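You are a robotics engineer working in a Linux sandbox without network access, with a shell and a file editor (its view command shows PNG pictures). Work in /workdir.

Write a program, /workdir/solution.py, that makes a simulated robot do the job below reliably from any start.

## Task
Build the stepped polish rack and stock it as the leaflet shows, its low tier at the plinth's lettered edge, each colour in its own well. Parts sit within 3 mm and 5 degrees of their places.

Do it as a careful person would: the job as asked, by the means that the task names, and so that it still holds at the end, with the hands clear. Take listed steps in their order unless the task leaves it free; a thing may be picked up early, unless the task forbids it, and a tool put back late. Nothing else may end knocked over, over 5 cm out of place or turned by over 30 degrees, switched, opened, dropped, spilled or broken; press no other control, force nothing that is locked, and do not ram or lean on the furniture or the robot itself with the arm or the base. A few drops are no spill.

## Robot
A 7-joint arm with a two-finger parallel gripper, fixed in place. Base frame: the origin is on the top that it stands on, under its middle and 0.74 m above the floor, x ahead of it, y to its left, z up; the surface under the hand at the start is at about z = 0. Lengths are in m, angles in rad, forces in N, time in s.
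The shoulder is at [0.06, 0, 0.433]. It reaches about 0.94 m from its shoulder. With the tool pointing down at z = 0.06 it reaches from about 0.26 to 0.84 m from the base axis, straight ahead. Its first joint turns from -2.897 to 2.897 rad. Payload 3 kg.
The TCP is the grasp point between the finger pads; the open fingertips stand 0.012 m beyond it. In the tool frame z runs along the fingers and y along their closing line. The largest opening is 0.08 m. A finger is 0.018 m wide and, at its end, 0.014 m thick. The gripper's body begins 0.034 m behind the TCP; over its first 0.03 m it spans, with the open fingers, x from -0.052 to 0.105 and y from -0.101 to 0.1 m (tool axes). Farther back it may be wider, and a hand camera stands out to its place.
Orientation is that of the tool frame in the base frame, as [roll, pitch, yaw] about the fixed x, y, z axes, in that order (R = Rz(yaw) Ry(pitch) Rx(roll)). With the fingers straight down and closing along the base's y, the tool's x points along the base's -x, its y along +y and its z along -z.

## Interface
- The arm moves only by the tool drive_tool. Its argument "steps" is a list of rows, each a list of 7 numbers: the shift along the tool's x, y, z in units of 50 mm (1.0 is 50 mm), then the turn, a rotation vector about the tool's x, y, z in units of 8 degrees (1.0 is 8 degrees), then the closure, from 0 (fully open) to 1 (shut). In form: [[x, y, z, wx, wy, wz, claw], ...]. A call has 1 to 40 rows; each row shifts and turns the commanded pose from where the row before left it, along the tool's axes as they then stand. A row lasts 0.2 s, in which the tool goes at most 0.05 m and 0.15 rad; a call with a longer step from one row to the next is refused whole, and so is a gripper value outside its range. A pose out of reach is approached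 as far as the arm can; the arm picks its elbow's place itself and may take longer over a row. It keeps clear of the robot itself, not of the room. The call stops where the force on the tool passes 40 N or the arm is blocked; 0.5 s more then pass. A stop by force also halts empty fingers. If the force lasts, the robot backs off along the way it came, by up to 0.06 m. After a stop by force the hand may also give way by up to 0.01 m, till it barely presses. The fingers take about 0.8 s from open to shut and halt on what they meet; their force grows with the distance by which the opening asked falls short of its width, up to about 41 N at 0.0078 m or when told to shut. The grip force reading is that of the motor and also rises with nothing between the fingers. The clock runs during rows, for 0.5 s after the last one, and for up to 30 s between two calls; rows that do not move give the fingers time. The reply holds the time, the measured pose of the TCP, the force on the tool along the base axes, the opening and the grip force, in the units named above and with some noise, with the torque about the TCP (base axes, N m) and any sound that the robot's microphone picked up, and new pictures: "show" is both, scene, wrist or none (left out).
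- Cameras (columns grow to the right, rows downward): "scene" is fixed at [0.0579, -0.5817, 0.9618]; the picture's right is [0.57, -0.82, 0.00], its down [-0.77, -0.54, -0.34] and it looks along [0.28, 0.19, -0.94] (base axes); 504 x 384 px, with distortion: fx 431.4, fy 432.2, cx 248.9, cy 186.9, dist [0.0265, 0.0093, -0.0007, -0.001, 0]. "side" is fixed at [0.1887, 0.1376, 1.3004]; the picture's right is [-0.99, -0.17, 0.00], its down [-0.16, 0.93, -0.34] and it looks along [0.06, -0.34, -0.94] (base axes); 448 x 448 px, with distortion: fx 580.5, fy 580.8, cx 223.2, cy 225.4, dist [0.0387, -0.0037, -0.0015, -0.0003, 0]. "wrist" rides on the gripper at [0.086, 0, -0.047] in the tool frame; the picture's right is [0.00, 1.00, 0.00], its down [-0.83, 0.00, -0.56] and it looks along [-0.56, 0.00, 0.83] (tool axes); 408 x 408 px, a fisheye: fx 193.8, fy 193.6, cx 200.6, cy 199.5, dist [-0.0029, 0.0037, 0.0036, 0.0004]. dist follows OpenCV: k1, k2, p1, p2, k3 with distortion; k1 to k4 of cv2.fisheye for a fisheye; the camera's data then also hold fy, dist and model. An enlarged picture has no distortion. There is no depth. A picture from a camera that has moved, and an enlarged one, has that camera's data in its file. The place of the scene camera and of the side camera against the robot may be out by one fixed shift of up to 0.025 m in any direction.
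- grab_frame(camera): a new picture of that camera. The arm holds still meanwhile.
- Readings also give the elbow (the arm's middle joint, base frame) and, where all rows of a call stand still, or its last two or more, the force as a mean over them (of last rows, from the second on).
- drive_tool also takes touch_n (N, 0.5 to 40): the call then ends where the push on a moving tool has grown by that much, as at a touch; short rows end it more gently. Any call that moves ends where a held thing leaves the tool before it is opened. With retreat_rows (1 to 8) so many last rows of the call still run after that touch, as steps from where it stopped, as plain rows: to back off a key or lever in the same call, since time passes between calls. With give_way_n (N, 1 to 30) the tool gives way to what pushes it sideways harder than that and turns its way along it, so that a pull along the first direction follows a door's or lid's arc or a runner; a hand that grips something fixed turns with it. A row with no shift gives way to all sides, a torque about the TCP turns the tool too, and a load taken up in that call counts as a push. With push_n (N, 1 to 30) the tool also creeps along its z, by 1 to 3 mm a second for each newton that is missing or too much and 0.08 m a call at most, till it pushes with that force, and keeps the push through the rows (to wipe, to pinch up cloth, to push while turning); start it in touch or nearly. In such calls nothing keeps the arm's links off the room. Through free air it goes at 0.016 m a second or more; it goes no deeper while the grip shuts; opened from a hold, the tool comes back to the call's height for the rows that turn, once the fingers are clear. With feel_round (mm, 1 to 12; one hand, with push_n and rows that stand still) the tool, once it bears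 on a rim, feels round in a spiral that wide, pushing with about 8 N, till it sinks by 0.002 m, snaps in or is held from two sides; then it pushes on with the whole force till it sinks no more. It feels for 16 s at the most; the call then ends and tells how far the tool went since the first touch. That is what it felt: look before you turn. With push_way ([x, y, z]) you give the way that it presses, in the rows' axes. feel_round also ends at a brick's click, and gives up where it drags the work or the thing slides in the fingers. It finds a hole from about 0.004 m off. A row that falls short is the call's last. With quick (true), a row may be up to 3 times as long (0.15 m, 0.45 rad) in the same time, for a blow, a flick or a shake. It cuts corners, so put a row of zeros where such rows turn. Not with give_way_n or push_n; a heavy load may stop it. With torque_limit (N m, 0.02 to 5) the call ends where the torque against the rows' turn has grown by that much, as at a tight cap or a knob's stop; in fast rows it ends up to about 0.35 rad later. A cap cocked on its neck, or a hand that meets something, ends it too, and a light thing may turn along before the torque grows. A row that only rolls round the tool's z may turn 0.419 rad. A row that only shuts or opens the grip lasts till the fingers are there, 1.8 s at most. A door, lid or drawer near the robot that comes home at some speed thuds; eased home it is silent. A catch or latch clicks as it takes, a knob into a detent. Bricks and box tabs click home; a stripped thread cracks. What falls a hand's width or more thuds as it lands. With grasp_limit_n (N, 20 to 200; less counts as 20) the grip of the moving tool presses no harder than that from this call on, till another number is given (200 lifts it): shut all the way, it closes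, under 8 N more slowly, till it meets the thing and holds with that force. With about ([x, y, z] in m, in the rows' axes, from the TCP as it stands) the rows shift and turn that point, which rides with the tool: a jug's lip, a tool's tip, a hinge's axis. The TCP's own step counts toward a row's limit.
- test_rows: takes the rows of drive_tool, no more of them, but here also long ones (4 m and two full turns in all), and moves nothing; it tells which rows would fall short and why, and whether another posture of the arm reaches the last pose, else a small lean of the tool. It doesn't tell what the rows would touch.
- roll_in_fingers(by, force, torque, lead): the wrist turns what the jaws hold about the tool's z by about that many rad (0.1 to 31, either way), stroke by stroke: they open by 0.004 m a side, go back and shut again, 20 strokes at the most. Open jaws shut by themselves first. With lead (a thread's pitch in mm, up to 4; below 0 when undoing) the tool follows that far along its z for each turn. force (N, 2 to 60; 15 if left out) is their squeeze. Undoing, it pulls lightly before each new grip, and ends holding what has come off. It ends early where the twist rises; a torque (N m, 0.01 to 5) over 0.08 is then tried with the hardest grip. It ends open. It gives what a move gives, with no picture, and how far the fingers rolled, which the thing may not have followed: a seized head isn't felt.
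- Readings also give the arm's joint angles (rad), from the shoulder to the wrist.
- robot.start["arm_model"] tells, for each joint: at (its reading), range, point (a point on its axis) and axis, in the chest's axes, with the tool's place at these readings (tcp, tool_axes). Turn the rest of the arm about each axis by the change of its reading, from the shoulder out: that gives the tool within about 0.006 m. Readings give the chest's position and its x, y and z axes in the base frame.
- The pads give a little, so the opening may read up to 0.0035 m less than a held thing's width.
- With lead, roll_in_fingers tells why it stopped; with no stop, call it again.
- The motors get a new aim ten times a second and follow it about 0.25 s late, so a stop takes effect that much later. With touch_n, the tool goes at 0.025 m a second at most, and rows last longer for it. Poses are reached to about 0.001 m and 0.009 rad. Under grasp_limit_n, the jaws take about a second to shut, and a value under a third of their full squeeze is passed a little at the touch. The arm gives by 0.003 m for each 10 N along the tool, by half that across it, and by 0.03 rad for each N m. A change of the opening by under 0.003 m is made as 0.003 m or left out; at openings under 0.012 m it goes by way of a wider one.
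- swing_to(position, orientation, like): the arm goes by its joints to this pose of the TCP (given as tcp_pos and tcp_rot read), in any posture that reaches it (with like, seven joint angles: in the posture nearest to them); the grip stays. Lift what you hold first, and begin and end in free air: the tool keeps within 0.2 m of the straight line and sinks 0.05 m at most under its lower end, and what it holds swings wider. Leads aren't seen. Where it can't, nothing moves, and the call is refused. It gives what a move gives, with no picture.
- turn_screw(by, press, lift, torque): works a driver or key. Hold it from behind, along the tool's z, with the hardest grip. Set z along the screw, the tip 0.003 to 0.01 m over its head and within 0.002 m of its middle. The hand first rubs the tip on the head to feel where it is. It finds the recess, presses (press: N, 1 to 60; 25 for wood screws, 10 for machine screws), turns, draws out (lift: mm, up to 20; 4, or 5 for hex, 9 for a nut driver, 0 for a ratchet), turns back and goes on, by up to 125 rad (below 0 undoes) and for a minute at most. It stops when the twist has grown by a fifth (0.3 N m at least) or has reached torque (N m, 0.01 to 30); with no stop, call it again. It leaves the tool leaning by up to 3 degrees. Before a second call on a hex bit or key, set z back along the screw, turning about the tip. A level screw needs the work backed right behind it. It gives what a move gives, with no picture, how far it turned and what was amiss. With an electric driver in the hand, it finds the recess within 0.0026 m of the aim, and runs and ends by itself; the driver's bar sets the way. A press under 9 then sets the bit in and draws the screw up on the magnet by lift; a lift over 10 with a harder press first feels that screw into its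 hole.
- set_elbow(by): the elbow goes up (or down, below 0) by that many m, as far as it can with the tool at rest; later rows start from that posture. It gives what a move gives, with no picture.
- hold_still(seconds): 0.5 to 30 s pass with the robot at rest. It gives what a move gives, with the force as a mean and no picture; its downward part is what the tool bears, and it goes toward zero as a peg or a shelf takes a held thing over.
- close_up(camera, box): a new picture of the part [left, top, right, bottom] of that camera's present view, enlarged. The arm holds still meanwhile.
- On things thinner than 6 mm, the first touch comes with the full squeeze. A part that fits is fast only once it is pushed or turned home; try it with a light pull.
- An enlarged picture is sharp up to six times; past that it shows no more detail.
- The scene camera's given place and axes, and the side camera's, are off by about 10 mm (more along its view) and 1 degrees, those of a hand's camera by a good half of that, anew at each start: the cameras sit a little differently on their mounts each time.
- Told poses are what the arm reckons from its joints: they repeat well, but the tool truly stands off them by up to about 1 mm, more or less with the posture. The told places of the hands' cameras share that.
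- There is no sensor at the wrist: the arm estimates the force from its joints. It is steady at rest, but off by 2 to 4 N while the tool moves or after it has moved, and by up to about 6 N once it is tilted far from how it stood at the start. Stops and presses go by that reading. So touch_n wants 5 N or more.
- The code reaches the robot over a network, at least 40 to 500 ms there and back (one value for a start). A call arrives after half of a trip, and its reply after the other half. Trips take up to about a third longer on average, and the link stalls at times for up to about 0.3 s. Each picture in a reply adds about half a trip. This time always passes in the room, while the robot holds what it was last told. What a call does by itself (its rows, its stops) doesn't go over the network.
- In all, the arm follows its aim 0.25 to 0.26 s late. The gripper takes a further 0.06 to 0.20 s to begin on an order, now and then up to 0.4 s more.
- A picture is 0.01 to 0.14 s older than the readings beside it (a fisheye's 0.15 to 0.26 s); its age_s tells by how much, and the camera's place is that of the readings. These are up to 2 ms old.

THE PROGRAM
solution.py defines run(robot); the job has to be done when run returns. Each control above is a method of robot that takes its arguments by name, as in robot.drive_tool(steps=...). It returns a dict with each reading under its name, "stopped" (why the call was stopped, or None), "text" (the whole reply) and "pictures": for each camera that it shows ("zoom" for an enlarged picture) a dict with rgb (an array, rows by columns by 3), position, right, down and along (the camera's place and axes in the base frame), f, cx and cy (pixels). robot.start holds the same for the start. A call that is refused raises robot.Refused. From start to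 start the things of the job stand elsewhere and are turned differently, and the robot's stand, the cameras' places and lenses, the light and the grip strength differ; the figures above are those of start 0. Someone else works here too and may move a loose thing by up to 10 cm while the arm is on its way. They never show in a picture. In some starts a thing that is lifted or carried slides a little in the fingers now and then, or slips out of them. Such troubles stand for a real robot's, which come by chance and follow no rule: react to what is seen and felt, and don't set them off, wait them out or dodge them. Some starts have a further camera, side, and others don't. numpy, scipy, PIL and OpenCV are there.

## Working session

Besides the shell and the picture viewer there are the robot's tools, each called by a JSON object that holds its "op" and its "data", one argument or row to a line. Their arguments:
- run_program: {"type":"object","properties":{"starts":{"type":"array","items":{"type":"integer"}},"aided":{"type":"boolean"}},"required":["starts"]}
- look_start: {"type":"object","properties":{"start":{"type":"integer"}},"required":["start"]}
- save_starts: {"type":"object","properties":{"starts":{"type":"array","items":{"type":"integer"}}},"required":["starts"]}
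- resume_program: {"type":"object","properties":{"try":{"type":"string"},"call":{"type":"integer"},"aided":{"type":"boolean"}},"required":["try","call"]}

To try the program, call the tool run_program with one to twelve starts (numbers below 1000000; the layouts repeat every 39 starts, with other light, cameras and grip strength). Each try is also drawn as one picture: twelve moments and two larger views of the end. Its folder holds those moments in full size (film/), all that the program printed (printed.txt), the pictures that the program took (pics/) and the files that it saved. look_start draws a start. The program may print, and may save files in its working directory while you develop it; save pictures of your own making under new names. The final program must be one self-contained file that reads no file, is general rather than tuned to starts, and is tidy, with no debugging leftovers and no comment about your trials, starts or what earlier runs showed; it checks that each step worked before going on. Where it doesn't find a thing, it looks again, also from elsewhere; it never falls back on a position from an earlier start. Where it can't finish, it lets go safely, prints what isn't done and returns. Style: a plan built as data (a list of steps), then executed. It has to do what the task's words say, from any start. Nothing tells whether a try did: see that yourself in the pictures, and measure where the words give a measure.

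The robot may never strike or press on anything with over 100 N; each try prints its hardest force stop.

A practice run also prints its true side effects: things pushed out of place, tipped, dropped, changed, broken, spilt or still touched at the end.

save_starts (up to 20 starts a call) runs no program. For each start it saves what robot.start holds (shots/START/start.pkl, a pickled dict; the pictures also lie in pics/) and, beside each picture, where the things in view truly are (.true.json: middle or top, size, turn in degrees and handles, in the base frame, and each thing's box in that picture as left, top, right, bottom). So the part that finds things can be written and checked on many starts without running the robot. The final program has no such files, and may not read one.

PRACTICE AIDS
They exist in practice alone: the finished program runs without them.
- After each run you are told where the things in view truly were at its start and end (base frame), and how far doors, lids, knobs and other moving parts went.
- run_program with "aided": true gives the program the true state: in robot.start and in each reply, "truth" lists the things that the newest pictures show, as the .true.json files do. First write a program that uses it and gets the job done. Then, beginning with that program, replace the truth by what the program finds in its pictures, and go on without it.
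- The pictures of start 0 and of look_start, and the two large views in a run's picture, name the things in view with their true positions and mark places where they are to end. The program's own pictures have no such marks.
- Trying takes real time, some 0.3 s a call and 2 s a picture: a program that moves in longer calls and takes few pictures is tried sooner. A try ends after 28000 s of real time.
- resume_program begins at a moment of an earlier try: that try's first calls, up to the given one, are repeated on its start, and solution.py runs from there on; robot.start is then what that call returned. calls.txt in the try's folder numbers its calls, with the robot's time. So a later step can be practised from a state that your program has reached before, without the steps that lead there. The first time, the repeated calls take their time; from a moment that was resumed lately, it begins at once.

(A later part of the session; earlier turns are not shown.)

```bash
cd /workdir; cat src/e_arm.py src/f_control.py src/g_plan.py
```

```text
# ---------------------------------------------------------------- the arm's geometry

SHOULDER = np.array([0.06, 0.0, 0.433])
UPPER_ARM = np.array([0.0825, 0.0, 0.316])
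FOREARM = np.array([-0.0825, 0.0, 0.384])
WRIST_TO_TCP = np.array([-0.088, 0.0, 0.207])
JOINT_RANGE = np.array([[-2.862, 2.862], [-1.728, 1.728], [-2.862, 2.862], [0.105, 3.037],
                        [-2.862, 2.862], [-0.576, 3.124], [-3.648, 2.077]])
HEADROOM, HEADROOM_FROM = 0.68, 0.34

# Balls that cover the links: the joint they follow, their place from the shoulder, elbow or wrist, their radius.
LINK_BALLS = [(1, 0, 0.055, 0, 0.07), (1, 0, -0.055, 0, 0.07), (1, 0, 0, 0.1, 0.07), (2, 0, 0, 0.19, 0.065),
              (2, 0.04, 0.02, 0.26, 0.07), (3, 0, 0.05, 0, 0.065), (3, 0, -0.05, 0, 0.065), (3, -0.06, 0, 0.07, 0.07),
              (3, -0.0825, 0, 0.14, 0.06), (4, 0, 0.05, -0.17, 0.055), (4, 0, 0.08, -0.09, 0.045), (4, 0, 0.065, 0, 0.06),
              (5, 0, -0.01, 0, 0.056), (5, -0.088, 0, -0.03, 0.055), (5, -0.088, 0, 0.03, 0.052), (5, -0.088, 0, 0.075, 0.047),
              (6, -0.045, -0.045, 0.082, 0.034)]
WRIST_BALLS = slice(9, None)
BASE_BALLS = np.array([[0.06, 0, 0.15, 0.075], [0.06, 0, 0.22, 0.065], [0.06, 0, 0.29, 0.065], [0.06, 0, 0.36, 0.075],
                       [0.06, 0, 0.433, 0.1], [-0.02, 0, 0.14, 0.08]])


def spin(axis, angles):
    """Rotation matrices about y (1) or z (2) for an array of angles."""
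    a, b = (2, 0) if axis == 1 else (0, 1)
    out = np.zeros(np.shape(angles) + (3, 3))
    out[..., axis, axis] = 1
    out[..., a, a] = out[..., b, b] = np.cos(angles)
    out[..., b, a] = np.sin(angles)
    out[..., a, b] = -out[..., b, a]
    return out


def forward(joints):
    """For rows of joint angles: the tool's poses and the link balls (x, y, z, radius)."""
    joints = np.atleast_2d(joints)
    axes = list(itertools.accumulate((spin(2 - k % 2, joints[:, k]) for k in range(7)), np.matmul))
    elbow = SHOULDER + axes[2] @ UPPER_ARM
    wrist = elbow + axes[3] @ FOREARM
    origins = [SHOULDER] * 3 + [elbow, wrist, wrist, wrist + axes[5] @ (WRIST_TO_TCP * EX)]
    balls = np.zeros((len(joints), len(LINK_BALLS), 4))
    for k, (joint, *place, radius) in enumerate(LINK_BALLS):
        balls[:, k, :3], balls[:, k, 3] = origins[joint] + axes[joint] @ place, radius
    poses = np.tile(np.eye(4), (len(joints), 1, 1))
    poses[:, :3, :3], poses[:, :3, 3] = axes[6], wrist + axes[5] @ WRIST_TO_TCP
    return poses, balls


def postures(pose):
    """All the joint angles, finely sampled, that put the tool at the pose."""
    q7 = np.arange(*JOINT_RANGE[6], 0.008)
    hand = pose[:3, :3] @ spin(2, -q7)
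    span = pose[:3, 3] - hand @ WRIST_TO_TCP - SHOULDER
    upper, lower = np.linalg.norm(UPPER_ARM), np.linalg.norm(FOREARM)
    crook = math.atan2(UPPER_ARM[0], UPPER_ARM[2]) - math.atan2(FOREARM[0], FOREARM[2])
    found = []
    with np.errstate(invalid="ignore"):
        q4 = crook + np.arccos((dot(span, span) - upper ** 2 - lower ** 2) / (2 * upper * lower))
        in_forearm = spin(1, -q4) @ UPPER_ARM + FOREARM
        in_hand = np.einsum("nij,ni->nj", hand, span)
        opening = np.arccos(in_forearm[:, 2] / np.hypot(in_hand[:, 0], in_hand[:, 2]))
        for sign in (1, -1):
            q6 = wrap(sign * opening - np.arctan2(in_hand[:, 0], in_hand[:, 2]))
            rolled = np.einsum("nij,nj->ni", spin(1, q6), in_hand) * np.sign(in_forearm[:, :1])
            q5 = np.arctan2(-rolled[:, 1], rolled[:, 0])
            arm = hand @ spin(1, -q6) @ spin(2, -q5) @ spin(1, -q4)
            for flip in (1, -1):
                found.append(np.c_[np.arctan2(flip * arm[:, 1, 2], flip * arm[:, 0, 2]), flip * np.arccos(arm[:, 2, 2]),
                                   np.arctan2(flip * arm[:, 2, 1], -flip * arm[:, 2, 0]), q4, q5, q6, q7])
    found = np.vstack(found)
    return found[((found > JOINT_RANGE[:, 0] + 0.02) & (found < JOINT_RANGE[:, 1] - 0.02)).all(1)]


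def strain(joints):
    """How awkward postures are: twisted upper arm or forearm, joints near their stops."""
    room = np.minimum(joints - JOINT_RANGE[:, 0], JOINT_RANGE[:, 1] - joints)
    near_stops = np.maximum(0, 1 - room / np.array([0.4, 0.4, 0.4, 0.12, 0.4, 0.4, 0.3])) ** 2
    swivel = np.sin(joints[..., 1]) * np.sin(joints[..., 2])
    return 3 * near_stops.sum(-1) + 0.5 * joints[..., 2] ** 2 + 4 * swivel ** 2 + 0.15 * joints[..., 4] ** 2


def follow(joints, poses):
    """The postures that the arm passes through, from joints on, as its tool follows the poses; or None."""
    passed = [joints]
    for pose in poses:
        for _ in range(10):
            tools = forward(joints + 1e-5 * np.eye(8, 7, -1))[0]
            miss = offset(tools[0], pose)
            if np.abs(miss).max() < 0.001:
                break
            steps = inverse(tools[0]) @ tools[1:] * 1e5
            rates = np.c_[steps[:, :3, 3], steps[:, 2, 1], steps[:, 0, 2], steps[:, 1, 0]]
            for _ in range(2):
                wanted = joints + rates @ np.linalg.solve(rates.T @ rates + 1e-5 * np.eye(6), miss)
                rates[(wanted < JOINT_RANGE[:, 0]) | (wanted > JOINT_RANGE[:, 1])] = 0
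            joints = np.clip(wanted, *JOINT_RANGE.T)
        else:
            return None
        passed.append(joints)
    return np.array(passed)


def between(start, end, length=0.03, angle=0.15):
    """Poses at even steps along the straight way from start (left out) to end."""
    six = offset(start, end)
    count = max(1, math.ceil(np.linalg.norm(six[:3]) / length), math.ceil(np.linalg.norm(six[3:]) / angle))
    return [start @ nudge(six * (k + 1) / count) for k in range(count)]


def aim(place, azimuth, pitch=0.0, roll=0.0):
    """The tool pointing down with its camera towards azimuth; pitch above zero lifts the camera's side."""
    return level(*place, azimuth) @ turn(EX * math.pi) @ turn(EY * pitch) @ turn(EX * roll)


# ---------------------------------------------------------------- clearance

class Solids:
    """Boxes, each with its own pose."""

    def __init__(self, groups):
        frames = [pose @ shift(*b.mean(0)) for pose, boxes in groups for b in boxes]
        self.frames = np.array(frames).reshape(-1, 4, 4)
        self.halves = np.array([(b[1] - b[0]) / 2 for _, boxes in groups for b in boxes]).reshape(-1, 3)

    def gap_to_balls(self, balls):
        """For each row of balls, the least gap to any box."""
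        local = np.einsum("mij,nkmi->nkmj", self.frames[:, :3, :3], balls[:, :, None, :3] - self.frames[:, :3, 3])
        beyond = np.abs(local) - self.halves
        gaps = np.linalg.norm(np.maximum(beyond, 0), axis=3) + np.minimum(beyond.max(3), 0)
        return (gaps - balls[:, :, None, 3]).min((1, 2), initial=1.0)

    def gap_to(self, others, pose, ample=0.05):
        """The least gap, by separating axes and at most ample, to other boxes carried by pose."""
        theirs = pose @ others.frames
        apart = theirs[None, :, :3, 3] - self.frames[:, None, :3, 3]
        beyond = np.abs(np.einsum("mij,mni->mnj", self.frames[:, :3, :3], apart)) - self.halves[:, None]
        mine, other = np.nonzero(beyond.max(2) - np.linalg.norm(others.halves, axis=1) < ample)
        a, b = self.frames[mine, :3, :3].transpose(0, 2, 1), theirs[other, :3, :3].transpose(0, 2, 1)
        axes = unit(np.concatenate([a, b, np.cross(a[:, :, None], b[:, None]).reshape(-1, 9, 3)], 1))
        extent = (np.abs(axes @ a.transpose(0, 2, 1)) @ self.halves[mine, :, None]
                  + np.abs(axes @ b.transpose(0, 2, 1)) @ others.halves[other, :, None])[..., 0]
        gaps = np.where(dot(axes, axes) > 0.5, np.abs(dot(axes, apart[mine, other, None])) - extent, -1.0)
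        return gaps.max(1).min(initial=ample)


PALM = [box((-0.024, 0.024), (-0.102, 0.102), (-0.064, -0.034)), box((-0.034, 0.034), (-0.104, 0.104), (-0.1, -0.058)),
        box((0.066, 0.106), (-0.018, 0.018), (-0.068, -0.034)), box((0.02, 0.09), (-0.012, 0.012), (-0.095, -0.055))]
STAND = [box((-0.2, 0.165), (-0.145, 0.215), (0.06, 0.102)), box((-0.13, 0.13), (-0.11, 0.15), (0, 0.07)),
         box((-0.195, -0.105), (0.115, 0.205), (0.1, 1.5))]
COMPASS = circle(1, 0, 24)[:, :2]


def fingers(opening):
    return [box((-half, half), (sign * opening / 2, sign * (opening / 2 + thick)), along) for sign in (1, -1)
            for half, thick, along in ((0.009, 0.0145, (-0.006, 0.012)), (0.01, 0.02, (-0.018, -0.006)), (0.011, 0.027, (-0.034, -0.018)))]


def hand(opening, *loads):
    """The hand's solids in the tool's axes, with those of loads: pairs of a pose in these axes and boxes."""
    return Solids([(np.eye(4), PALM + fingers(opening)), *loads])


PALM_SOLIDS = Solids([(np.eye(4), PALM)])
PALM_CORNERS = Shape("palm", PALM).corners


class Room:
    """What the arm must keep clear of: things, its stand, the top, all that lies far from the known ground,
    and whatever hangs overhead along the wall behind the leaflet."""

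    def __init__(self, bodies, ground):
        self.things = Solids([(np.eye(4), STAND)] + [(b.pose, b.shape.solids) for b in bodies])
        self.bounds = np.maximum((np.array(ground)[:, :2] @ COMPASS.T).max(0) + 0.21, COMPASS @ SHOULDER[:2] + 0.25)
        self.eaves = COMPASS, COMPASS @ SHOULDER[:2] + HEADROOM_FROM
        for leaflet in (b for b in bodies if b.shape is LEAFLET):
            back = unit(leaflet.pose[:2, 1])[None]
            self.eaves = back, back @ leaflet.pose[:2, 3] - 0.1

    def hand_gap(self, solids, pose):
        corners = carry(pose, PALM_CORNERS)
        return min(self.things.gap_to(solids, pose), corners[:, 2].min() - TRAY_FLOOR,
                   (self.bounds - corners[:, :2] @ COMPASS.T).min())

    def arm_gaps(self, joints):
        """For rows of joint angles, the least gap of the links to anything."""
        poses, balls = forward(joints)
        centres, radii = balls[..., :3], balls[..., 3]
        overhead = np.maximum(HEADROOM - centres[..., 2], (self.eaves[1] - centres[..., :2] @ self.eaves[0].T).min(2)) - radii
        around = (self.bounds - centres[..., :2] @ COMPASS.T).min(2) - radii
        wrist = balls[:, WRIST_BALLS, None]
        to_base = np.linalg.norm(wrist[..., :3] - BASE_BALLS[:, :3], axis=3) - wrist[..., 3] - BASE_BALLS[:, 3]
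        base = np.tile(BASE_BALLS, (len(poses), 1, 1))
        base[..., :3] = (BASE_BALLS[:, :3] - poses[:, None, :3, 3]) @ poses[:, :3, :3]
        return np.minimum.reduce([self.things.gap_to_balls(balls), PALM_SOLIDS.gap_to_balls(base), to_base.min((1, 2)),
                                  np.minimum.reduce([overhead, around, centres[..., 2] - radii - TRAY_FLOOR]).min(1)])

    def gap_along(self, joints, solids):
        return min(self.arm_gaps(joints).min(), *(self.hand_gap(solids, pose) for pose in forward(joints)[0]))

    def posture(self, route):
        """The cost of the best posture from which the tool can follow a route, and the joints at the route's end."""
        options = postures(route[0])
        options = options[np.argsort(strain(options))][:240:6]
        if len(options):
            costs = strain(options) + crowding(self.arm_gaps(options))
            poses = [pose for start, end in zip(route, route[1:]) for pose in between(start, end)]
            for index in np.argsort(costs)[:3]:
                passed = follow(options[index], poses)
                if passed is not None:
                    return strain(passed).max() + crowding(self.arm_gaps(passed).min()), passed[-1]
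        return math.inf, None


def crowding(gap, ample=0.02):
    """The cost of passing something with this gap."""
    return np.where(gap < MM, math.inf, 4 * np.maximum(0, 1 - gap / ample) ** 3)


# ---------------------------------------------------------------- commanding the robot

WIDEST = 0.08


class Trouble(Exception):
    """Something did not go as planned; the step that met it is tried again."""


class Arm:
    """The robot's controls in terms of poses, with its latest readings."""

    def __init__(self, robot):
        self.robot = robot
        self.mount = Body(None, np.eye(4))
        self.claw = 0.0
        self._note(robot.start, None)

    def _note(self, reply, goal):
        self.pose = shift(*reply["tcp_pos"])
        self.pose[:3, :3] = Rotation.from_euler("xyz", reply["tcp_rot"]).as_matrix()
        self.joints = np.array(reply["joint angles"], float)
        self.opening = float(reply["gripper_width"])
        self.stopped = reply["stopped"]
        self.goal = self.pose if goal is None or self.stopped else goal
        return not self.stopped

    def swing(self, pose, joints):
        angles = Rotation.from_matrix(pose[:3, :3]).as_euler("xyz")
        try:
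            reply = self.robot.swing_to(position=pose[:3, 3].tolist(), orientation=angles.tolist(), like=joints.tolist())
        except self.robot.Refused as refusal:
            raise Trouble(f"the arm refused to swing ({refusal})") from refusal
        return self._note(reply, pose)

    def drive(self, *route, stride=0.025, **options):
        """Moves straight from pose to pose; tells whether the tool got through without a stop."""
        poses = [self.goal]
        for pose in route:
            poses += between(poses[-1], pose, stride, 4 * stride)
        rows = [offset(a, b) / np.repeat([0.05, 8 * DEG], 3) for a, b in zip(poses, poses[1:])]
        for first in range(0, len(rows), 40):
            steps = [row.tolist() + [self.claw] for row in rows[first:first + 40]]
            if not self._note(self.robot.drive_tool(steps=steps, **options), poses[first + len(steps)]):
                return False
        return True

    def grip(self, opening):
        self.claw = float(np.clip(1 - opening / WIDEST, 0, 1))
        self._note(self.robot.drive_tool(steps=[[0.0] * 6 + [self.claw]]), self.goal)

    def look(self, points=(), field=0.06):
        """A whole picture, then enlarged ones that cover the points with fields about that wide."""
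        self._note(self.robot.hold_still(seconds=0.5), self.goal)
        whole = View(self.robot.grab_frame(camera="wrist")["pictures"]["wrist"], self.opening, self.mount)
        return [whole] + self.zoom(whole, points, field)

    def peek(self):
        """A view of the fingers' surroundings; its camera data tell the tool's pose more finely than the readings."""
        return View(self.robot.close_up(camera="wrist", box=[130, 160, 270, 300])["pictures"]["zoom"], self.opening, self.mount)

    def zoom(self, whole, points, field):
        views = []
        for point in points:
            pixel = whole.pixels(point)
            if whole.framed(pixel, 10) and not any(view.framed(view.pixels(point), 80) for view in views):
                half = np.clip(whole.focal[0] * field / 2 / np.linalg.norm(point - whole.pose[:3, 3]), 30, 75)
                centre = np.clip(pixel, half, whole.size - half)
                reply = self.robot.close_up(camera="wrist", box=[int(v) for v in np.r_[centre - half, centre + half]])
                views.append(View(reply["pictures"]["zoom"], self.opening, self.mount))
        return views


# ---------------------------------------------------------------- ways to hold the parts

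@dataclass(eq=False)
class Grasp:
    """The tool's pose in a part's axes and what speaks against it; a rough grasp serves only to set the part down."""
    pose: np.ndarray
    cost: float
    rough: bool


@dataclass(eq=False)
class Kind:
    """How one kind of part is handled."""
    shape: Shape
    grasps: list
    twins: list
    width: float
    opening: float
    depth: float
    hover: np.ndarray
    marks: list


def leaning(place, azimuth, pitch=0, roll=0, deep=0.0, cost=0.0):
    """A grasp that leans by these degrees, with the place so deep beyond the TCP."""
    pose = aim(place, azimuth * DEG, pitch * DEG, roll * DEG) @ shift(z=-deep)
    return Grasp(pose, cost + (pitch ** 2 + roll ** 2) / 900, pitch < -12)


def spins(count):
    return [turn(EZ * 2 * math.pi * k / count) for k in range(count)]


SIDES = Kind(SIDE, twins=spins(1), width=2 * SIDE_HALF, opening=0.026, depth=SLOT_DEPTH, hover=(0.03, 0, 0.02),
             marks=[pin_foot(0), pin_foot(1)],
             grasps=[leaning((0, 0.034, 0.091), azimuth, pitch, cost=cost)
                     for azimuth, cost in ((-90, 0), (90, 1.5)) for pitch in (0, 10, -10)])
TIERS = Kind(TIER, twins=spins(1), width=0.067, opening=0.078, depth=PIN_HEIGHT, hover=(0, 0, 0.04),
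             marks=[(x, 0, TIER_TOP) for x in (-0.075, 0.075)],
             grasps=[leaning((0, WELL_Y, TIER_TOP - (7 - abs(pitch) / 12) * MM), azimuth, pitch, deep=12 * MM)
                     for azimuth in (-90, 90) for pitch in (0, 8, -8, -15, -20, -25, -30)])
RAILS = Kind(RAIL, twins=spins(2), width=2 * BAR_RADIUS, opening=0.016, depth=LEG_DEPTH, hover=(0, 0, 0.02),
             marks=[(x, 0, 0.02) for x in (-LEG_X, LEG_X)],
             grasps=[leaning((x * MM, 0, BAR_HEIGHT), 0, 0, roll, deep=4 * MM, cost=(x / 40) ** 2)
                     for x in range(-45, 46, 15) for roll in (0, 4, -4, 8, -8, 12, -12, 16, -16, 22, -22, 30, -30)])
BOTTLES = Kind(BOTTLE, twins=spins(24), width=2 * CAP_RADIUS, opening=0.028, depth=WELL_DEPTH, hover=(0, 0, 0.02),
               marks=[(0, 0, 0.034)],
               grasps=[leaning((0, 0, 0.057), 0, pitch) for pitch in (0, 15, -10, -25, -35, -45)])


# ---------------------------------------------------------------- the plan

@dataclass(eq=False)
class Step:
    """A part to be fitted. Each mate names a host, a point of the host, and the point of the part that goes there."""
    name: str
    kind: Kind
    mates: list
    colour: str = ""


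TIER_NAMES = ["low tier", "middle tier", "top tier"]
SIDE_PLACES = {"left side": -SIDE_X, "right side": SIDE_X}
COLOURS = [["red", "orange", "yellow"], ["green", "teal", "blue"], ["purple", "pink", "black"]]

PLAN = (
    [Step(name, SIDES, [("plinth", (x, y, PLINTH_TOP - SLOT_DEPTH), (0, y, 0)) for y in (-0.06, 0.06)])
     for name, x in SIDE_PLACES.items()]
    + [Step(tier, TIERS, [(side, pin_foot(k), (x, 0, 0)) for side, x in SIDE_PLACES.items()])
       for k, tier in enumerate(TIER_NAMES)]
    + [Step(f"rail of the {tier}", RAILS, [(tier, (x, LEG_Y, TIER_TOP - LEG_DEPTH), (x, 0, 0)) for x in (-LEG_X, LEG_X)])
       for tier in TIER_NAMES]
    + [Step(f"{colour} bottle", BOTTLES, [(tier, (x, WELL_Y, TIER_TOP - WELL_DEPTH), (0, 0, 0))], colour)
       for tier, row in zip(TIER_NAMES, COLOURS) for x, colour in zip((-WELL_X, 0, WELL_X), row)]
)
```

```bash
cd /workdir; cat src/h_bench.py src/i_routes.py
```

```text
# ---------------------------------------------------------------- what is known of the work place

# For each shape: how many there are, the least score in a sweep and the least support of a fit.
STOCK = {PLINTH: (1, 0.4, 0.7), LEAFLET: (1, 0.3, 0.7), TIER: (3, 0.55, 0.68), SIDE: (2, 0.65, 0.55), RAIL: (3, 0.85, 0.33),
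         BOTTLE: (1, 0.5, 0.45)}
SORTS = [(shape, "") for shape in STOCK if shape is not BOTTLE] + [(BOTTLE, colour) for row in COLOURS for colour in row]


class Bench:
    """The things that have been seen: loose ones, and by name those that make up the rack."""

    def __init__(self):
        self.loose, self.built = [], {}
        self.white = np.full(3, 170.0)
        self.ground = [np.array([0.39, 0.0, 0.0])]
        self.vacated = []

    @property
    def bodies(self):
        return self.loose + list(self.built.values())

    def all_of(self, shape, colour=""):
        return [b for b in self.bodies if b.shape is shape and b.colour == colour]

    def missing(self):
        return [sort for sort in SORTS if len(self.all_of(*sort)) < STOCK[sort[0]][0]]

    def room(self, *without):
        return Room([b for b in self.bodies if b not in without], self.ground)

    def seat(self, step):
        """Where a step's part belongs, going by its hosts."""
        targets = np.array([carry(self.built[host].pose, point) for host, point, _ in step.mates])
        own = np.array([point for _, _, point in step.mates])
        yaw = yaw_of(self.built[step.mates[0][0]].pose)
        if len(own) > 1:
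            yaw = math.atan2(*(targets[1] - targets[0])[1::-1]) - math.atan2(*(own[1] - own[0])[1::-1])
        return level(*targets.mean(0), yaw) @ shift(*-own.mean(0))

    def settle(self, shape, colour, pose, views):
        """The body that fits the views best near a pose, on the top or on a tray."""
        scene = [b for b in self.bodies if np.linalg.norm(b.place - pose[:3, 3]) < 0.3]
        ends = spins(2) if shape is TIER else spins(1)
        floors = [TRAY_FLOOR] if shape is RAIL and pose[2, 2] > 0.9 else [0, TRAY_FLOOR]
        tried = [Body(shape, shift(z=floor - underside(shape, pose)) @ pose @ end, colour) for floor in floors for end in ends]
        for body in tried:
            fit([upright(body, (4, 4, 0.3), (0.05, 0.05, 3))], views, scene, (5, 4, 2.5, 1.5, 1))
        return max(tried, key=lambda body: body.support)

    def discover(self, views, centre, reach, sorts=SORTS):
        """Adds the missing things that the views show within reach of a centre."""
        chart = Chart([v for v in views if v.bend is not None], centre, reach, self.white)
        for shape, colour in [sort for sort in self.missing() if sort in sorts]:
            count, least_score, least_support = STOCK[shape]
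            found = [(score, self.settle(shape, colour, pose, views)) for rest in shape.rests
                     for pose, score in chart.sweep(shape, rest, colour, count + 1) if score > least_score]
            for _, body in sorted(found, key=lambda pair: -pair[0] - pair[1].support):
                if (body.support > least_support and (shape, colour) in self.missing()
                        and not any(overlap(body, other) for other in self.bodies)
                        and (not colour or colour_share(body, views, self.bodies, self.white) > 0.15)):
                    self.loose.append(body)

    def add_landmarks(self, view):
        """Adds the plinth and the tiers that one view shows, however far off the camera's told pose is."""
        chart = Chart([view], view.pose[:3, 3], 0.45, self.white)
        for shape, floor in ((PLINTH, 0), (TIER, TRAY_FLOOR)):
            count, least_score, least_support = STOCK[shape]
            for pose, score in chart.sweep(shape, np.eye(4), "", count):
                body = Body(shape, shift(z=floor) @ pose)
                if score > least_score and (shape, "") in self.missing() and not any(overlap(body, b) for b in self.bodies):
                    trial = Body(shape, body.pose)
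                    fit([upright(trial, (10, 10, 12), (1, 1, 3))], [view], (), (6, 4, 2.5, 1.5, 1))
                    if trial.support > least_support:
                        self.loose.append(body)

    def calibrate(self, views, mount, reaches):
        """Finds how the camera sits on the hand from the plinth and the tiers, and what white looks like."""
        marks = [b for b in self.bodies if b.shape in (PLINTH, TIER)]
        for body in marks:
            body.pose = level(*body.pose[:2, 3], 0 if body.shape is PLINTH else TRAY_FLOOR, yaw_of(body.pose))
        fit([upright(b, (20, 20, 0.3 if b.shape is PLINTH else 2), (0.05, 0.05, 5)) for b in marks], views, self.bodies, reaches, mount)
        spots = [carry(b.pose, (x, y, TIER_TOP)) for b in self.all_of(TIER) for x in (-0.07, -0.0235, 0.0235, 0.07) for y in (-0.006, 0.006)]
        if spots:
            shown = [view.colours(view.pixels(np.array(spots)))[view.sees(np.array(spots), self.bodies)] for view in views]
            self.white = np.median(np.vstack(shown + [self.white]), 0)


# ---------------------------------------------------------------- choosing grasps, routes and viewpoints

@dataclass(eq=False)
class Leg:
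    """One end of a transfer: the part's pose there, the tool's way out as shifts, and the joints at its end."""
    pose: np.ndarray
    way: list
    cost: float
    joints: np.ndarray = None


@dataclass(eq=False)
class Transfer:
    part: Body
    grasp: Grasp
    take: Leg
    put: Leg


def along(way, pose):
    return [shift(*step) @ pose for step in way]


def legs(kind, grasp, poses, ways, room):
    """The legs that the hand has room for, the cheapest first."""
    bare, laden = hand(kind.opening), hand(kind.width, (inverse(grasp.pose), kind.shape.solids))
    found = []
    for pose in poses:
        tool = pose @ grasp.pose
        if tool[2, 2] > -0.5 or (carry(tool, Shape("fingers", fingers(kind.opening)).corners)[:, 2] < underside(kind.shape, pose)).any():
            continue
        at_part = crowding(room.hand_gap(bare, tool))
        for extra, way in ways if at_part < math.inf else []:
            route = along(way, tool)
            passed = between(route[1], route[-1], 0.02)
            cost = extra + max(at_part, crowding(min(room.hand_gap(laden, p) for p in passed), 0.008))
            found.append(Leg(pose, way, cost))
            if cost <= extra + at_part:
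                break
    return sorted((leg for leg in found if leg.cost < math.inf), key=lambda leg: leg.cost)


def best_leg(options, grasp, room):
    """The leg that is cheapest once the arm's posture counts too, or None."""
    best = None
    for leg in options:
        if best is not None and leg.cost >= best.cost:
            break
        cost, joints = room.posture(along(leg.way, leg.pose @ grasp.pose))
        if leg.cost + cost < (best.cost if best else math.inf):
            best = Leg(leg.pose, leg.way, leg.cost + cost, joints)
    return best


def ways_out(kind, place):
    """Straight up, or up a little and then away from the robot; each with its cost."""
    up, outward = (kind.depth + 0.008) * EZ, unit((place - SHOULDER) * (1, 1, 0))
    return [(cost, [0 * up, up, up + step]) for cost, step in
            ((0, 0.05 * EZ), (0.5, 0.05 * EZ + 0.04 * outward), (1, 0.035 * EZ + 0.08 * outward))]


def best_transfer(bench, kind, parts, targets, put_way, rough):
    """The cheapest way to bring one of the parts to one of the target poses, or None."""
    targets = [target @ twin for target in targets for twin in kind.twins]
    options = []
    for part in parts:
        room = bench.room(part)
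        for grasp in kind.grasps:
            if rough or not grasp.rough:
                takes = legs(kind, grasp, [part.pose @ twin for twin in kind.twins], ways_out(kind, part.place), room)
                puts = legs(kind, grasp, targets, [(0, put_way)], room) if takes else []
                if puts:
                    options.append((grasp.cost + takes[0].cost + puts[0].cost, part, grasp, takes, puts, room))
    best, least = None, math.inf
    for bound, part, grasp, takes, puts, room in sorted(options, key=lambda option: option[0]):
        if bound >= least:
            break
        take = best_leg(takes, grasp, room)
        put = best_leg(puts, grasp, room) if take else None
        if put and grasp.cost + take.cost + put.cost < least:
            best, least = Transfer(part, grasp, take, put), grasp.cost + take.cost + put.cost
    return best, least


def passage(room, solids, start, start_joints, end, end_joints):
    """The lowest roomy passage between two poses: its gap, the poses at which the swing begins and ends, and its last joints."""
    def rises(pose, joints):
        found = [(0.0, pose, joints)]
        near = min(room.gap_along(joints[None], solids), 0.01)
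        for height in (0.03, 0.06, 0.1, 0.14, 0.19, 0.25):
            passed = follow(found[-1][2], between(found[-1][1], shift(z=height) @ pose))
            if passed is None or room.gap_along(passed, solids) < near - MM:
                break
            found.append((height, shift(z=height) @ pose, passed[-1]))
        return found

    best = (-math.inf,)
    pairs = itertools.product(rises(start, start_joints), rises(end, end_joints))
    for (_, here, first), (_, there, last) in sorted(pairs, key=lambda pair: pair[0][0] + pair[1][0]):
        passed = np.linspace(first, last, 2 + int(np.abs(last - first).max() / 0.05))
        clear = room.arm_gaps(passed).min() + 0.01
        for pose in forward(passed)[0]:
            if clear > best[0]:
                clear = min(clear, room.hand_gap(solids, pose))
        if clear > best[0]:
            best = (clear, here, there, last)
        if clear > 0.025:
            break
    return best


def viewpoint(room, solids, target, eyes, screens):
    """The best tool pose and joints from which the camera, at one of the eyes (cost, place), sees the target; or None."""
    options = []
    for (extra, eye), azimuth, pitch in itertools.product(eyes, range(0, 360, 20), (0, 20, -20)):
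        tool = aim((0, 0, 0), azimuth * DEG, pitch * DEG)
        tool[:3, 3] = eye - carry(tool, MOUNT[:3, 3])
        sight = unit(carry(inverse(tool @ MOUNT), target))
        if sight[2] > 0.75 and sight[1] < 0.2 and not any(
                hidden(carry(inverse(b.pose), [target]), carry(inverse(b.pose), eye), b.shape.screens, MM)[0] for b in screens):
            options.append((extra + 4 * (1 - sight[2]) + (pitch / 40) ** 2 + crowding(room.hand_gap(solids, tool) - 0.01), tool))
    best, least = None, math.inf
    for cost, tool in sorted(options, key=lambda option: option[0]):
        if cost >= least:
            break
        strained, joints = room.posture([tool])
        if cost + strained < least:
            best, least = (tool, joints), cost + strained
    return best
```

```bash
cd /workdir; cat src/j_job.py; cat dev/wrap.py dev/devsol.py dev/build.py dev/lab.py dev/show.py dev/t11.py
```

```text
# ---------------------------------------------------------------- the job

def lettering(plinth, sign, views):
    """How much more upright strokes show in the middle of one of the plinth's long faces than beside it."""
    xs, zs = np.arange(-0.04, 0.04, 0.2 * MM), np.arange(0.005, 0.0145, 0.5 * MM)
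    points = carry(plinth.pose, np.stack(np.meshgrid(xs, [sign * PLINTH_Y], zs), -1)[0])
    view = views[-1]
    face = np.log(view.colours(view.pixels(points)).mean(2) + 8)
    strokes = (ndimage.gaussian_filter(face, (1.5, 2)) - ndimage.gaussian_filter(face, (10, 2))) ** 2
    seen = view.sees(points.reshape(-1, 3)).reshape(face.shape).all(1)
    middle, beside = seen & (np.abs(xs) < 0.012), seen & (np.abs(xs) > 0.022)
    return math.sqrt(strokes[middle].mean() / strokes[beside].mean()) if min(middle.sum(), beside.sum()) > 40 else None


class Job:
    def __init__(self, robot):
        self.arm, self.bench = Arm(robot), Bench()
        self.bench.ground.append(self.arm.pose[:3, 3])
        self.held, self.grip = None, None

    # ---- getting about

    def solids(self):
        loads = [(self.grip, self.held.shape.solids)] if self.held else []
        return hand(self.arm.opening, *loads)

    def travel(self, pose, joints):
        clear, here, there, last = passage(self.bench.room(self.held), self.solids(), self.arm.goal, self.arm.joints, pose, joints)
        if clear < 0.004:
            raise Trouble("no clear way for the arm")
        if not ((gap(self.arm.goal, here)[0] < MM or self.arm.drive(here)) and self.arm.swing(there, last)
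                and (gap(there, pose)[0] < MM or self.arm.drive(pose))):
            raise Trouble(f"stopped on the way: {self.arm.stopped}")

    def overlook(self, place, height=0.32):
        """Takes the camera high over a place and looks down."""
        azimuth, radius = math.atan2(*(place - SHOULDER)[1::-1]), np.linalg.norm((place - SHOULDER)[:2])
        spot = SHOULDER * (1, 1, 0) + np.clip(radius, 0.33, 0.6) * heading(azimuth) + height * EZ
        pose = aim(spot, azimuth + math.pi, 20 * DEG)
        joints = self.bench.room(self.held).posture([pose])[1]
        if joints is None:
            raise Trouble("no posture for looking down there")
        self.travel(pose, joints)
        return self.arm.look()

    # ---- looking round

    def survey(self):
        bench, views, visited = self.bench, [], []
        place = bench.ground[0]
        while place is not None:
            visited.append(place)
            views += self.overlook(place)
            bench.loose = [b for b in bench.loose if b.shape in (PLINTH, TIER)]
            bench.add_landmarks(views[-1])
            bench.calibrate(views, self.arm.mount, (12, 12, 8, 6, 4, 3, 2, 1.5, 1))
            bench.discover(views, np.mean(visited, 0), 0.7)
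            bench.ground += [b.place for b in bench.bodies if b.shape in (PLINTH, TIER)]
            place = self.next_outlook(visited)
        return views

    def next_outlook(self, visited):
        def remoteness(place):
            return min(np.linalg.norm((place - other)[:2]) for other in visited)

        places = [b.place for b in self.bench.bodies if b.shape is not LEAFLET]
        for group in ([PLINTH], [TIER, SIDE], [RAIL, BOTTLE]):
            known = [b.place for b in self.bench.bodies if b.shape in group]
            if known and remoteness(np.median(known, 0)) > 0.12 and len(visited) < 6:
                self.bench.ground.append(np.median(known, 0))
                return np.median(known, 0)
        if self.bench.missing():
            fan = [SHOULDER * (1, 1, 0) + radius * heading(azimuth * DEG) for radius in (0.33, 0.5) for azimuth in range(-105, 106, 15)]
            fan = [p for p in fan if remoteness(p) > 0.15 and min(np.linalg.norm((p - q)[:2]) for q in places + visited[:1]) < 0.2]
            return min(fan, key=remoteness, default=None) if len(visited) < 9 else None
        return None

    def find_front(self, views):
        """Turns the plinth's axes so that its lettered face is the front."""
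        bench = self.bench
        plinth = bench.all_of(PLINTH)[0]
        marks = {}
        for sign in (-1, 1):
            face = carry(plinth.pose, (0, sign * PLINTH_Y, PLINTH_TOP / 2))
            eyes = [(cost + abs(x) * 5, carry(plinth.pose, (x, sign * (PLINTH_Y + out), up))) for x in (0, -0.06, 0.06)
                    for cost, out, up in ((0, 0.09, 0.17), (0.3, 0.11, 0.22), (0.6, 0.06, 0.16), (1.2, 0.06, 0.21), (2, 0.04, 0.16))]
            spot = viewpoint(bench.room(), self.solids(), face, eyes, [b for b in bench.bodies if b is not plinth])
            if spot:
                self.travel(*spot)
                seen = self.arm.look([face], 0.09)
                views += seen
                bench.calibrate(views, self.arm.mount, (6, 4, 3, 2, 1.5, 1, 0.7))
                marks[sign] = lettering(plinth, sign, seen)
        print("lettering", marks)
        votes = sum(sign * math.log(mark / 1.8) for sign, mark in marks.items() if mark)
        if votes > 0:
            plinth.pose = plinth.pose @ turn(EZ * math.pi)
        bench.loose = [b for b in bench.loose if b.shape in (PLINTH, TIER)]
        bench.discover(views, plinth.place, 0.7)
        bench.loose.remove(plinth)
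        bench.built["plinth"] = plinth
        bench.ground += [point for b in bench.bodies if b.shape is not LEAFLET for point in carry(b.pose, b.shape.corners)]

    # ---- taking and putting

    def take(self, kind, transfer):
        arm, bench, part, grasp = self.arm, self.bench, transfer.part, transfer.grasp
        part.pose = transfer.take.pose
        if abs(arm.opening - kind.opening) > 0.002:
            arm.grip(kind.opening)
        self.travel(along(transfer.take.way, part.pose @ grasp.pose)[-1], transfer.take.joints)
        views = arm.look(carry(part.pose, kind.marks), 0.08)
        fit([upright(part, (4, 4, 0.3), (0.05, 0.05, 3))], views, bench.bodies, (6, 4, 2.5, 1.5, 1))
        if part.support < 0.4:
            raise Trouble("the part is not where it was")
        route = along(transfer.take.way, part.pose @ grasp.pose)
        if not arm.drive(route[2], route[1]):
            raise Trouble(f"stopped over the part: {arm.stopped}")
        views += arm.look(carry(part.pose, kind.marks), 0.07)
        fit([upright(part, (2, 2, 1), (0.05, 0.05, 1))], views, bench.bodies, (2, 1.5, 1, 0.7))
        route = along(transfer.take.way, part.pose @ grasp.pose)
        if not arm.drive(route[0], stride=0.005, touch_n=10):
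            raise Trouble(f"the fingers met something: {arm.stopped}")
        arm.grip(0)
        if not -0.005 < arm.opening - kind.width < 0.004:
            raise Trouble(f"the fingers closed to {arm.opening:.4f} m")
        self.held, self.grip = part, inverse(grasp.pose)
        bench.vacated.append(Body(part.shape, part.pose))
        if not (arm.drive(route[1], stride=0.006) and arm.drive(route[2])):
            raise Trouble(f"stopped while lifting: {arm.stopped}")

    def measure_grip(self, views):
        """Finds how the part sits between the fingers."""
        part = self.held
        part.pose = views[0].tool @ self.grip
        fit([Freedom([part], views[0].tool, spread((1.5, 0.5, 1.5), (0.5, 2, 0.4)))], views, self.bench.bodies, (4, 2.5, 1.5, 1, 0.7))
        self.grip = inverse(views[0].tool) @ part.pose

    def measure_rack(self, views, hosts):
        bench = self.bench
        rack = list(bench.built.values())
        fit([Freedom(rack, bench.built["plinth"].pose, spread((3, 3, 0.5), (0.1, 0.1, 2)))], views, bench.bodies, (4, 2.5, 1.5, 1))
        fit([upright(bench.built[name], 0.5, (0.2, 0.2, 0.3)) for name in hosts], views, bench.bodies, (1.5, 1, 0.7, 0.7))

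    def insert(self, step, transfer):
        arm, bench, kind, part = self.arm, self.bench, step.kind, self.held
        twin = inverse(bench.seat(step)) @ transfer.put.pose
        hosts = list(dict.fromkeys(host for host, _, _ in step.mates))
        self.travel(along(transfer.put.way, transfer.put.pose @ transfer.grasp.pose)[-1], transfer.put.joints)
        views = arm.look()
        mouths = [carry(bench.built[host].pose, point) + kind.depth * EZ for host, point, _ in step.mates]
        views += arm.zoom(views[0], list(carry(views[0].tool @ self.grip, kind.marks)) + mouths, 0.07)
        self.measure_grip(views)
        self.measure_rack(views, hosts)
        goal = bench.seat(step) @ twin @ inverse(self.grip)
        over = shift(z=kind.depth + 0.012) @ goal
        aimed = over
        arm.drive(shift(z=max(0, arm.goal[2, 3] - over[2, 3])) @ over, over, stride=0.01)
        for height in (0.007, 0.003):
            tool = arm.peek().tool
            aimed = shift(z=kind.depth + height) @ goal
            arm.drive(aimed, stride=0.003)
        tool = arm.peek().tool
        arm.drive(shift(z=-0.008) @ goal, stride=0.003, touch_n=8)
        tool = arm.peek().tool
        print("  seated at", np.round(offset(goal, tool) * 1000, 1), arm.stopped)
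        part.pose = tool @ self.grip
        arm.grip(kind.opening)
        self.held = None
        bench.loose.remove(part)
        bench.built[step.name] = part
        arm.drive(shift(z=0.025) @ arm.goal, stride=0.008)
        arm.drive(shift(z=0.03) @ arm.goal)
        views = arm.look(carry(part.pose, kind.marks), 0.08)
        self.measure_rack(views, hosts)
        fit([upright(part, 1, 1)], views, bench.bodies, (3, 2, 1.5, 1, 0.7))
        print("  stands at", np.round(offset(bench.seat(step) @ twin, part.pose) * 1000, 1), round(part.support, 2))

    def set_down(self, kind, transfer):
        arm, part = self.arm, self.held
        route = along(transfer.put.way, transfer.put.pose @ transfer.grasp.pose)
        self.travel(route[-1], transfer.put.joints)
        views = arm.look()
        views += arm.zoom(views[0], carry(views[0].tool @ self.grip, kind.marks), 0.08)
        self.measure_grip(views)
        goal = transfer.put.pose @ inverse(self.grip)
        arm.drive(shift(z=0.008) @ goal)
        arm.drive(shift(z=-0.01) @ goal, stride=0.003, touch_n=6)
        part.pose = shift(z=arm.pose[2, 3] - goal[2, 3]) @ transfer.put.pose
        part.pose = transfer.put.pose
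        arm.grip(kind.opening)
        self.held = None
        arm.drive(shift(z=0.025) @ arm.goal, stride=0.008)
        arm.drive(shift(z=0.03) @ arm.goal)

    def perform(self, step):
        bench, kind = self.bench, step.kind
        for _ in range(3):
            parts = [b for b in bench.loose if b.shape is kind.shape and b.colour == step.colour]
            seat = bench.seat(step)
            up = (kind.depth + 0.008) * EZ
            hover = seat[:3, :3] @ (np.array(kind.hover) * (-np.sign(step.mates[0][1][0]), 1, 1)) + kind.depth * EZ
            transfer, cost = best_transfer(bench, kind, parts, [seat], [0 * up, up, hover], rough=False)
            if transfer:
                self.take(kind, transfer)
                self.insert(step, transfer)
                return
            spots = [b.pose for b in bench.vacated if b.shape is kind.shape and b.pose[2, 2] > 0.9 and kind is TIERS]
            spots += [level(*b.place[:2], underside(b.shape, b.pose), 0) for b in parts if b.pose[2, 2] < 0.9]
            transfer, cost = best_transfer(bench, kind, parts, spots, [0 * up, up, up + 0.03 * EZ], rough=True)
            if not transfer:
                raise Trouble("no way to take the part")
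            self.take(kind, transfer)
            self.set_down(kind, transfer)


def run(robot):
    job = Job(robot)
    job.find_front(job.survey())
    for step in PLAN:
        print(step.name)
        job.perform(step)
"""dev only: logging around the built program"""
import sys,time,traceback,pickle,os; sys.path.insert(0,'/workdir/dev')
import builtins,numpy as np,cv2,re
def make(S,after=None):
    log=open('log.txt','w')
    def say(*a): print(*a,file=log,flush=True)
    np.set_printoptions(precision=2,suppress=True,linewidth=220)
    S.print=say
    class R:
        def __init__(s,r): s._r=r; s.start=r.start; s.Refused=r.Refused; s.n=0; s.truth=None; s.clock=0
        def __getattr__(s,name):
            def call(**kw):
                s.n+=1; r=getattr(s._r,name)(**kw)
                if 'truth' in r: s.truth=r['truth']
                s.clock=r.get('clock',s.clock)
                for p in r.get('pictures',{}).values(): p['n']=s.n
                snd=re.findall(r'(?im)^.*(?:sound|heard|click|thud).*$',r.get('text',''))
                if r.get('stopped') or snd: say('   #%d %s t=%.0f F=%s w=%s %s %s'%(s.n,name,s.clock,r.get('force'),r.get('gripper_width'),(r.get('stopped') or '')[:150],snd))
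                return r
            return call
    init=S.View.__init__
    def vinit(self,picture,*a): init(self,picture,*a); self.n=picture.get('n',0)
    S.View.__init__=vinit
    fit=S.fit; FITS=[]; cur={}
    def lfit(freedoms,views,scene=(),reaches=(4,2.5,1.5,1,0.7),mount=None):
        who=sys._getframe(1).f_code.co_name
        before=[(b.shape.name,b.colour,b.pose.copy()) for f in freedoms for b in f.bodies]
        fit(freedoms,views,scene,reaches,mount)
        if who in('settle','add_landmarks'): return
        say('   fit %s #%d:'%(who,views[-1].n),' | '.join('%s %s %s'%(f.bodies[0].shape.name,np.round(f.moved*1000,1),' '.join('%.2f'%b.support for b in f.bodies)) for f in freedoms[:1 if mount else 9]),('mount %s'%(S.offset(np.eye(4),mount.pose)*1000)) if mount else '')
        FITS.append(dict(who=who,views=[(v.n,v.pose,v.tool,v.hand,v.mount.pose) for v in views],before=before,after=[(b.shape.name,b.colour,b.pose.copy()) for f in freedoms for b in f.bodies],scene=[(b.shape.name,b.colour,b.pose.copy()) for b in scene]))
        pickle.dump(FITS,open('fits.pkl','wb'))
    S.fit=lfit
    def around(cls,name,f):
        if not hasattr(cls,name): return
        g=getattr(cls,name)
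        def h(self,*a,**k):
            f(self,*a,**k); return g(self,*a,**k)
        setattr(cls,name,h)
    def ontake(job,kind,tr):
        g=tr.grasp.pose; say('  take #%d t=%.0f'%(job.arm.robot.n,job.arm.robot.clock),tr.part.shape.name,tr.part.place*1000,'tool z',g[:3,2],'at',g[:3,3]*1000,'cost %.1f %.1f'%(tr.take.cost,tr.put.cost),tr.take.joints)
        b=job.bench; pickle.dump(dict(loose=[(x.shape.name,x.colour,x.pose) for x in b.loose],built={k:(x.shape.name,x.colour,x.pose) for k,x in b.built.items()},white=b.white,ground=b.ground,mount=job.arm.mount.pose,vacated=[(x.shape.name,x.colour,x.pose) for x in b.vacated],goal=job.arm.goal,claw=job.arm.claw),open('state_%04d.pkl'%job.arm.robot.n,'wb'))
    around(S.Job,'take',ontake)
    def run(robot):
        t=time.time(); r=R(robot)
        try: (after or S.run)(r)
        except Exception: say(traceback.format_exc()); print('EXC',traceback.format_exc()[-200:])
        say('real %.0f s'%(time.time()-t))
    return run,say
def load():
    import build,types
    S=types.ModuleType('_sol'); sys.modules['_sol']=S
    src=build.source(); open('program.py','w').write(src); exec(compile(src,'program.py','exec'),S.__dict__); return S
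import sys; sys.path.insert(0,'/workdir/dev')
import wrap
def run(robot):
    S=wrap.load(); wrap.make(S)[0](robot)
import glob,sys
def source(upto='z'):
    return ''.join(open(f).read() for f in sorted(glob.glob('/workdir/src/*.py')) if f.split('/')[-1][0]<=upto)
def load(upto='z'):
    import types
    open('/workdir/dev/_sol.py','w').write(source(upto))
    import importlib,_sol
    return _sol
if __name__=='__main__':
    open('/workdir/solution.py','w').write(source())
import sys; sys.path.insert(0,'/workdir/dev')
import build,os; build.load(os.environ.get('UPTO','z'))
from _sol import *; import _sol
from util import loadpic,glob,save,truth; from mont import mont
np.set_printoptions(precision=2,suppress=True,linewidth=200)
def views_of(run,mount,opening=.08):
    fs=[f for f in sorted(glob.glob(f'/workdir/runs/{run}/pics/*.png')) if '000_' not in f]
    return [View(loadpic(f),opening,mount) for f in fs]
def true_bodies(s):
    out=[]
    for t in truth(s):
        sh={'rack plinth':PLINTH,'stepped side':SIDE,'rack tier':TIER,'guard rail':RAIL,'gel polish':BOTTLE}[t['name']]
        if t['tilt']>20: continue
        out.append(Body(sh,level(*t['centre'][:2],t['foot_top_z'][0],t['yaw']*DEG)))
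    return out
def draw(v,bodies,scene,k=2):
    im=cv2.resize(v.rgb,None,fx=k,fy=k,interpolation=cv2.INTER_CUBIC)
    for b in bodies:
        e=trace(v,b,scene,1*MM)
        if e is None: continue
        for a,m,c,s in zip(e['at'],e['miss'],e['clear'],e['scale']):
            ok=c>0.15 and abs(m)<max(.0003,.5/s)
            cv2.circle(im,tuple(int(x) for x in ((a+.5)*k-.5)*16),14,(0,255,0) if ok else (255,0,255),-1,cv2.LINE_AA,4)
    return im[:,:,::-1]
"""show.py run callnumber[:which] ... : overlay of the last fit that ended with that call"""
from lab import *
import pickle
SH={s.name:s for s in (PLINTH,SIDE,TIER,RAIL,BOTTLE,LEAFLET)}
def bodies(l): return [Body(SH[n],p.copy(),c) for n,c,p in l]
_cache={}
def pics(run):
    """call number -> picture file"""
    if run not in _cache:
        fs=[f for f in sorted(glob.glob(f'/workdir/runs/{run}/pics/*.png'),key=lambda f:int(f.split('/')[-1].split('_')[0])) if not f.split('/')[-1].startswith('000_')]
        calls=[l.split() for l in open(f'/workdir/runs/{run}/calls.txt')]
        ns=[int(c[0]) for c in calls if c[3] in('grab_frame','close_up')]
        ns=ns[len(ns)-len(fs):]; first=int(os.environ.get('FIRST',0))
        _cache[run]={n-first:f for n,f in zip(ns,fs)}
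    return _cache[run]
def restore(run,F):
    V=[]
    for n,pose,tool,hnd,mp in F['views']:
        v=View(loadpic(pics(run)[n]),.08,Body(None,mp.copy())); v.sag=inverse(v.told)@pose@inverse(mp); v.hand=hnd; v.n=n; V.append(v)
    return V
def fits(run): return pickle.load(open(f'/workdir/runs/{run}/fits.pkl','rb'))
if __name__=='__main__':
    run=sys.argv[1]; ims=[]
    for a in sys.argv[3:]:
        if a[0]=='p':
            ims.append(cv2.resize(cv2.imread(pics(run)[int(a[1:])]),None,fx=2,fy=2,interpolation=cv2.INTER_CUBIC)); continue
        n,_,who=a.partition(':')
        F=[f for f in fits(run) if f['views'][-1][0]==int(n) and f['who'].startswith(who)][-1]
        B=bodies(F['after']); 
        for v in restore(run,F)[-4:]: ims.append(draw(v,B,bodies(F['scene'])))
    mont(ims,'/workdir/view/a.png',int(sys.argv[2]),min(1,1650/816/int(sys.argv[2])))
from lab import *
import time
def bench_for(s):
    B=Bench(); T=true_bodies(s); pl=[b for b in T if b.shape is PLINTH][0]
    B.built['plinth']=pl; B.loose=[b for b in T if b is not pl]
    cols=iter("red orange yellow green teal blue purple pink black".split())
    for b in B.loose:
        if b.shape is BOTTLE: b.colour=next(cols)
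    rot=s in (10,21,28,30)
    r=[b for b in T if b.shape is RAIL]; far=max(r,key=lambda b:b.place[0])
    B.loose.append(Body(LEAFLET,(level(.49,.21,.004,-45*DEG) if rot else level(.505,far.place[1]+.08,.004,-90*DEG))@LEAFLET.rests[0]))
    B.ground+=[p for b in T for p in carry(b.pose,b.shape.corners)]
    return B
def simulate(s,steps=PLAN,verbose=False):
    B=bench_for(s); out=[]; t0=time.time(); last=None; worst=1
    for step in steps:
        kind=step.kind
        for _ in range(2):
            parts=[b for b in B.loose if b.shape is kind.shape and b.colour==step.colour]
            if not parts: break
            seat=B.seat(step); up=(kind.depth+.008)*EZ
            hover=seat[:3,:3]@(np.array(kind.hover)*(-np.sign(step.mates[0][1][0]),1,1))+kind.depth*EZ
            tr,c=best_transfer(B,kind,parts,[seat],[0*up,up,hover],False); relay=tr is None
            if relay:
                spots=[b.pose for b in B.vacated if b.shape is kind.shape]
                tr,c=best_transfer(B,kind,parts,spots,[0*up,up,up+.03*EZ],True)
                if tr is None:
                    out.append(step.name[:3]+':FAIL'); p=parts[0]; p.pose=seat; B.loose.remove(p); B.built[step.name]=p; break
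            g=tr.grasp.pose; lean=math.degrees(math.acos(-g[2,2]))
            room=B.room(tr.part)
            hg=[room.hand_gap(hand(kind.opening),l.pose@g)*1000 for l in (tr.take,tr.put)]
            a,b=(along(l.way,l.pose@g)[-1] for l in (tr.take,tr.put))
            c1=passage(room,hand(kind.width,(inverse(g),kind.shape.solids)),a,tr.take.joints,b,tr.put.joints)[0]
            c2=passage(B.room(),hand(kind.opening),*last,a,tr.take.joints)[0] if last else 1
            last=(b,tr.put.joints); worst=min(worst,c1,c2)
            if c>3 or relay or min(hg)<8 or min(c1,c2)<.015 or verbose: out.append('%s%s:%.1f/%d°/%d,%d/%d'%('R-' if relay else '',step.name[:3] if kind is not RAILS else 'r'+step.name[12],c,round(lean),*hg,min(c1,c2)*1000))
            B.vacated.append(Body(kind.shape,tr.part.pose)); tr.part.pose=tr.put.pose
            if not relay:
                B.loose.remove(tr.part); B.built[step.name]=tr.part; break
    print(s,'%.0fs'%(time.time()-t0),' '.join(out),flush=True)
if __name__=='__main__':
    for s in map(int,sys.argv[1:]): simulate(s,verbose=len(sys.argv)<3)
```

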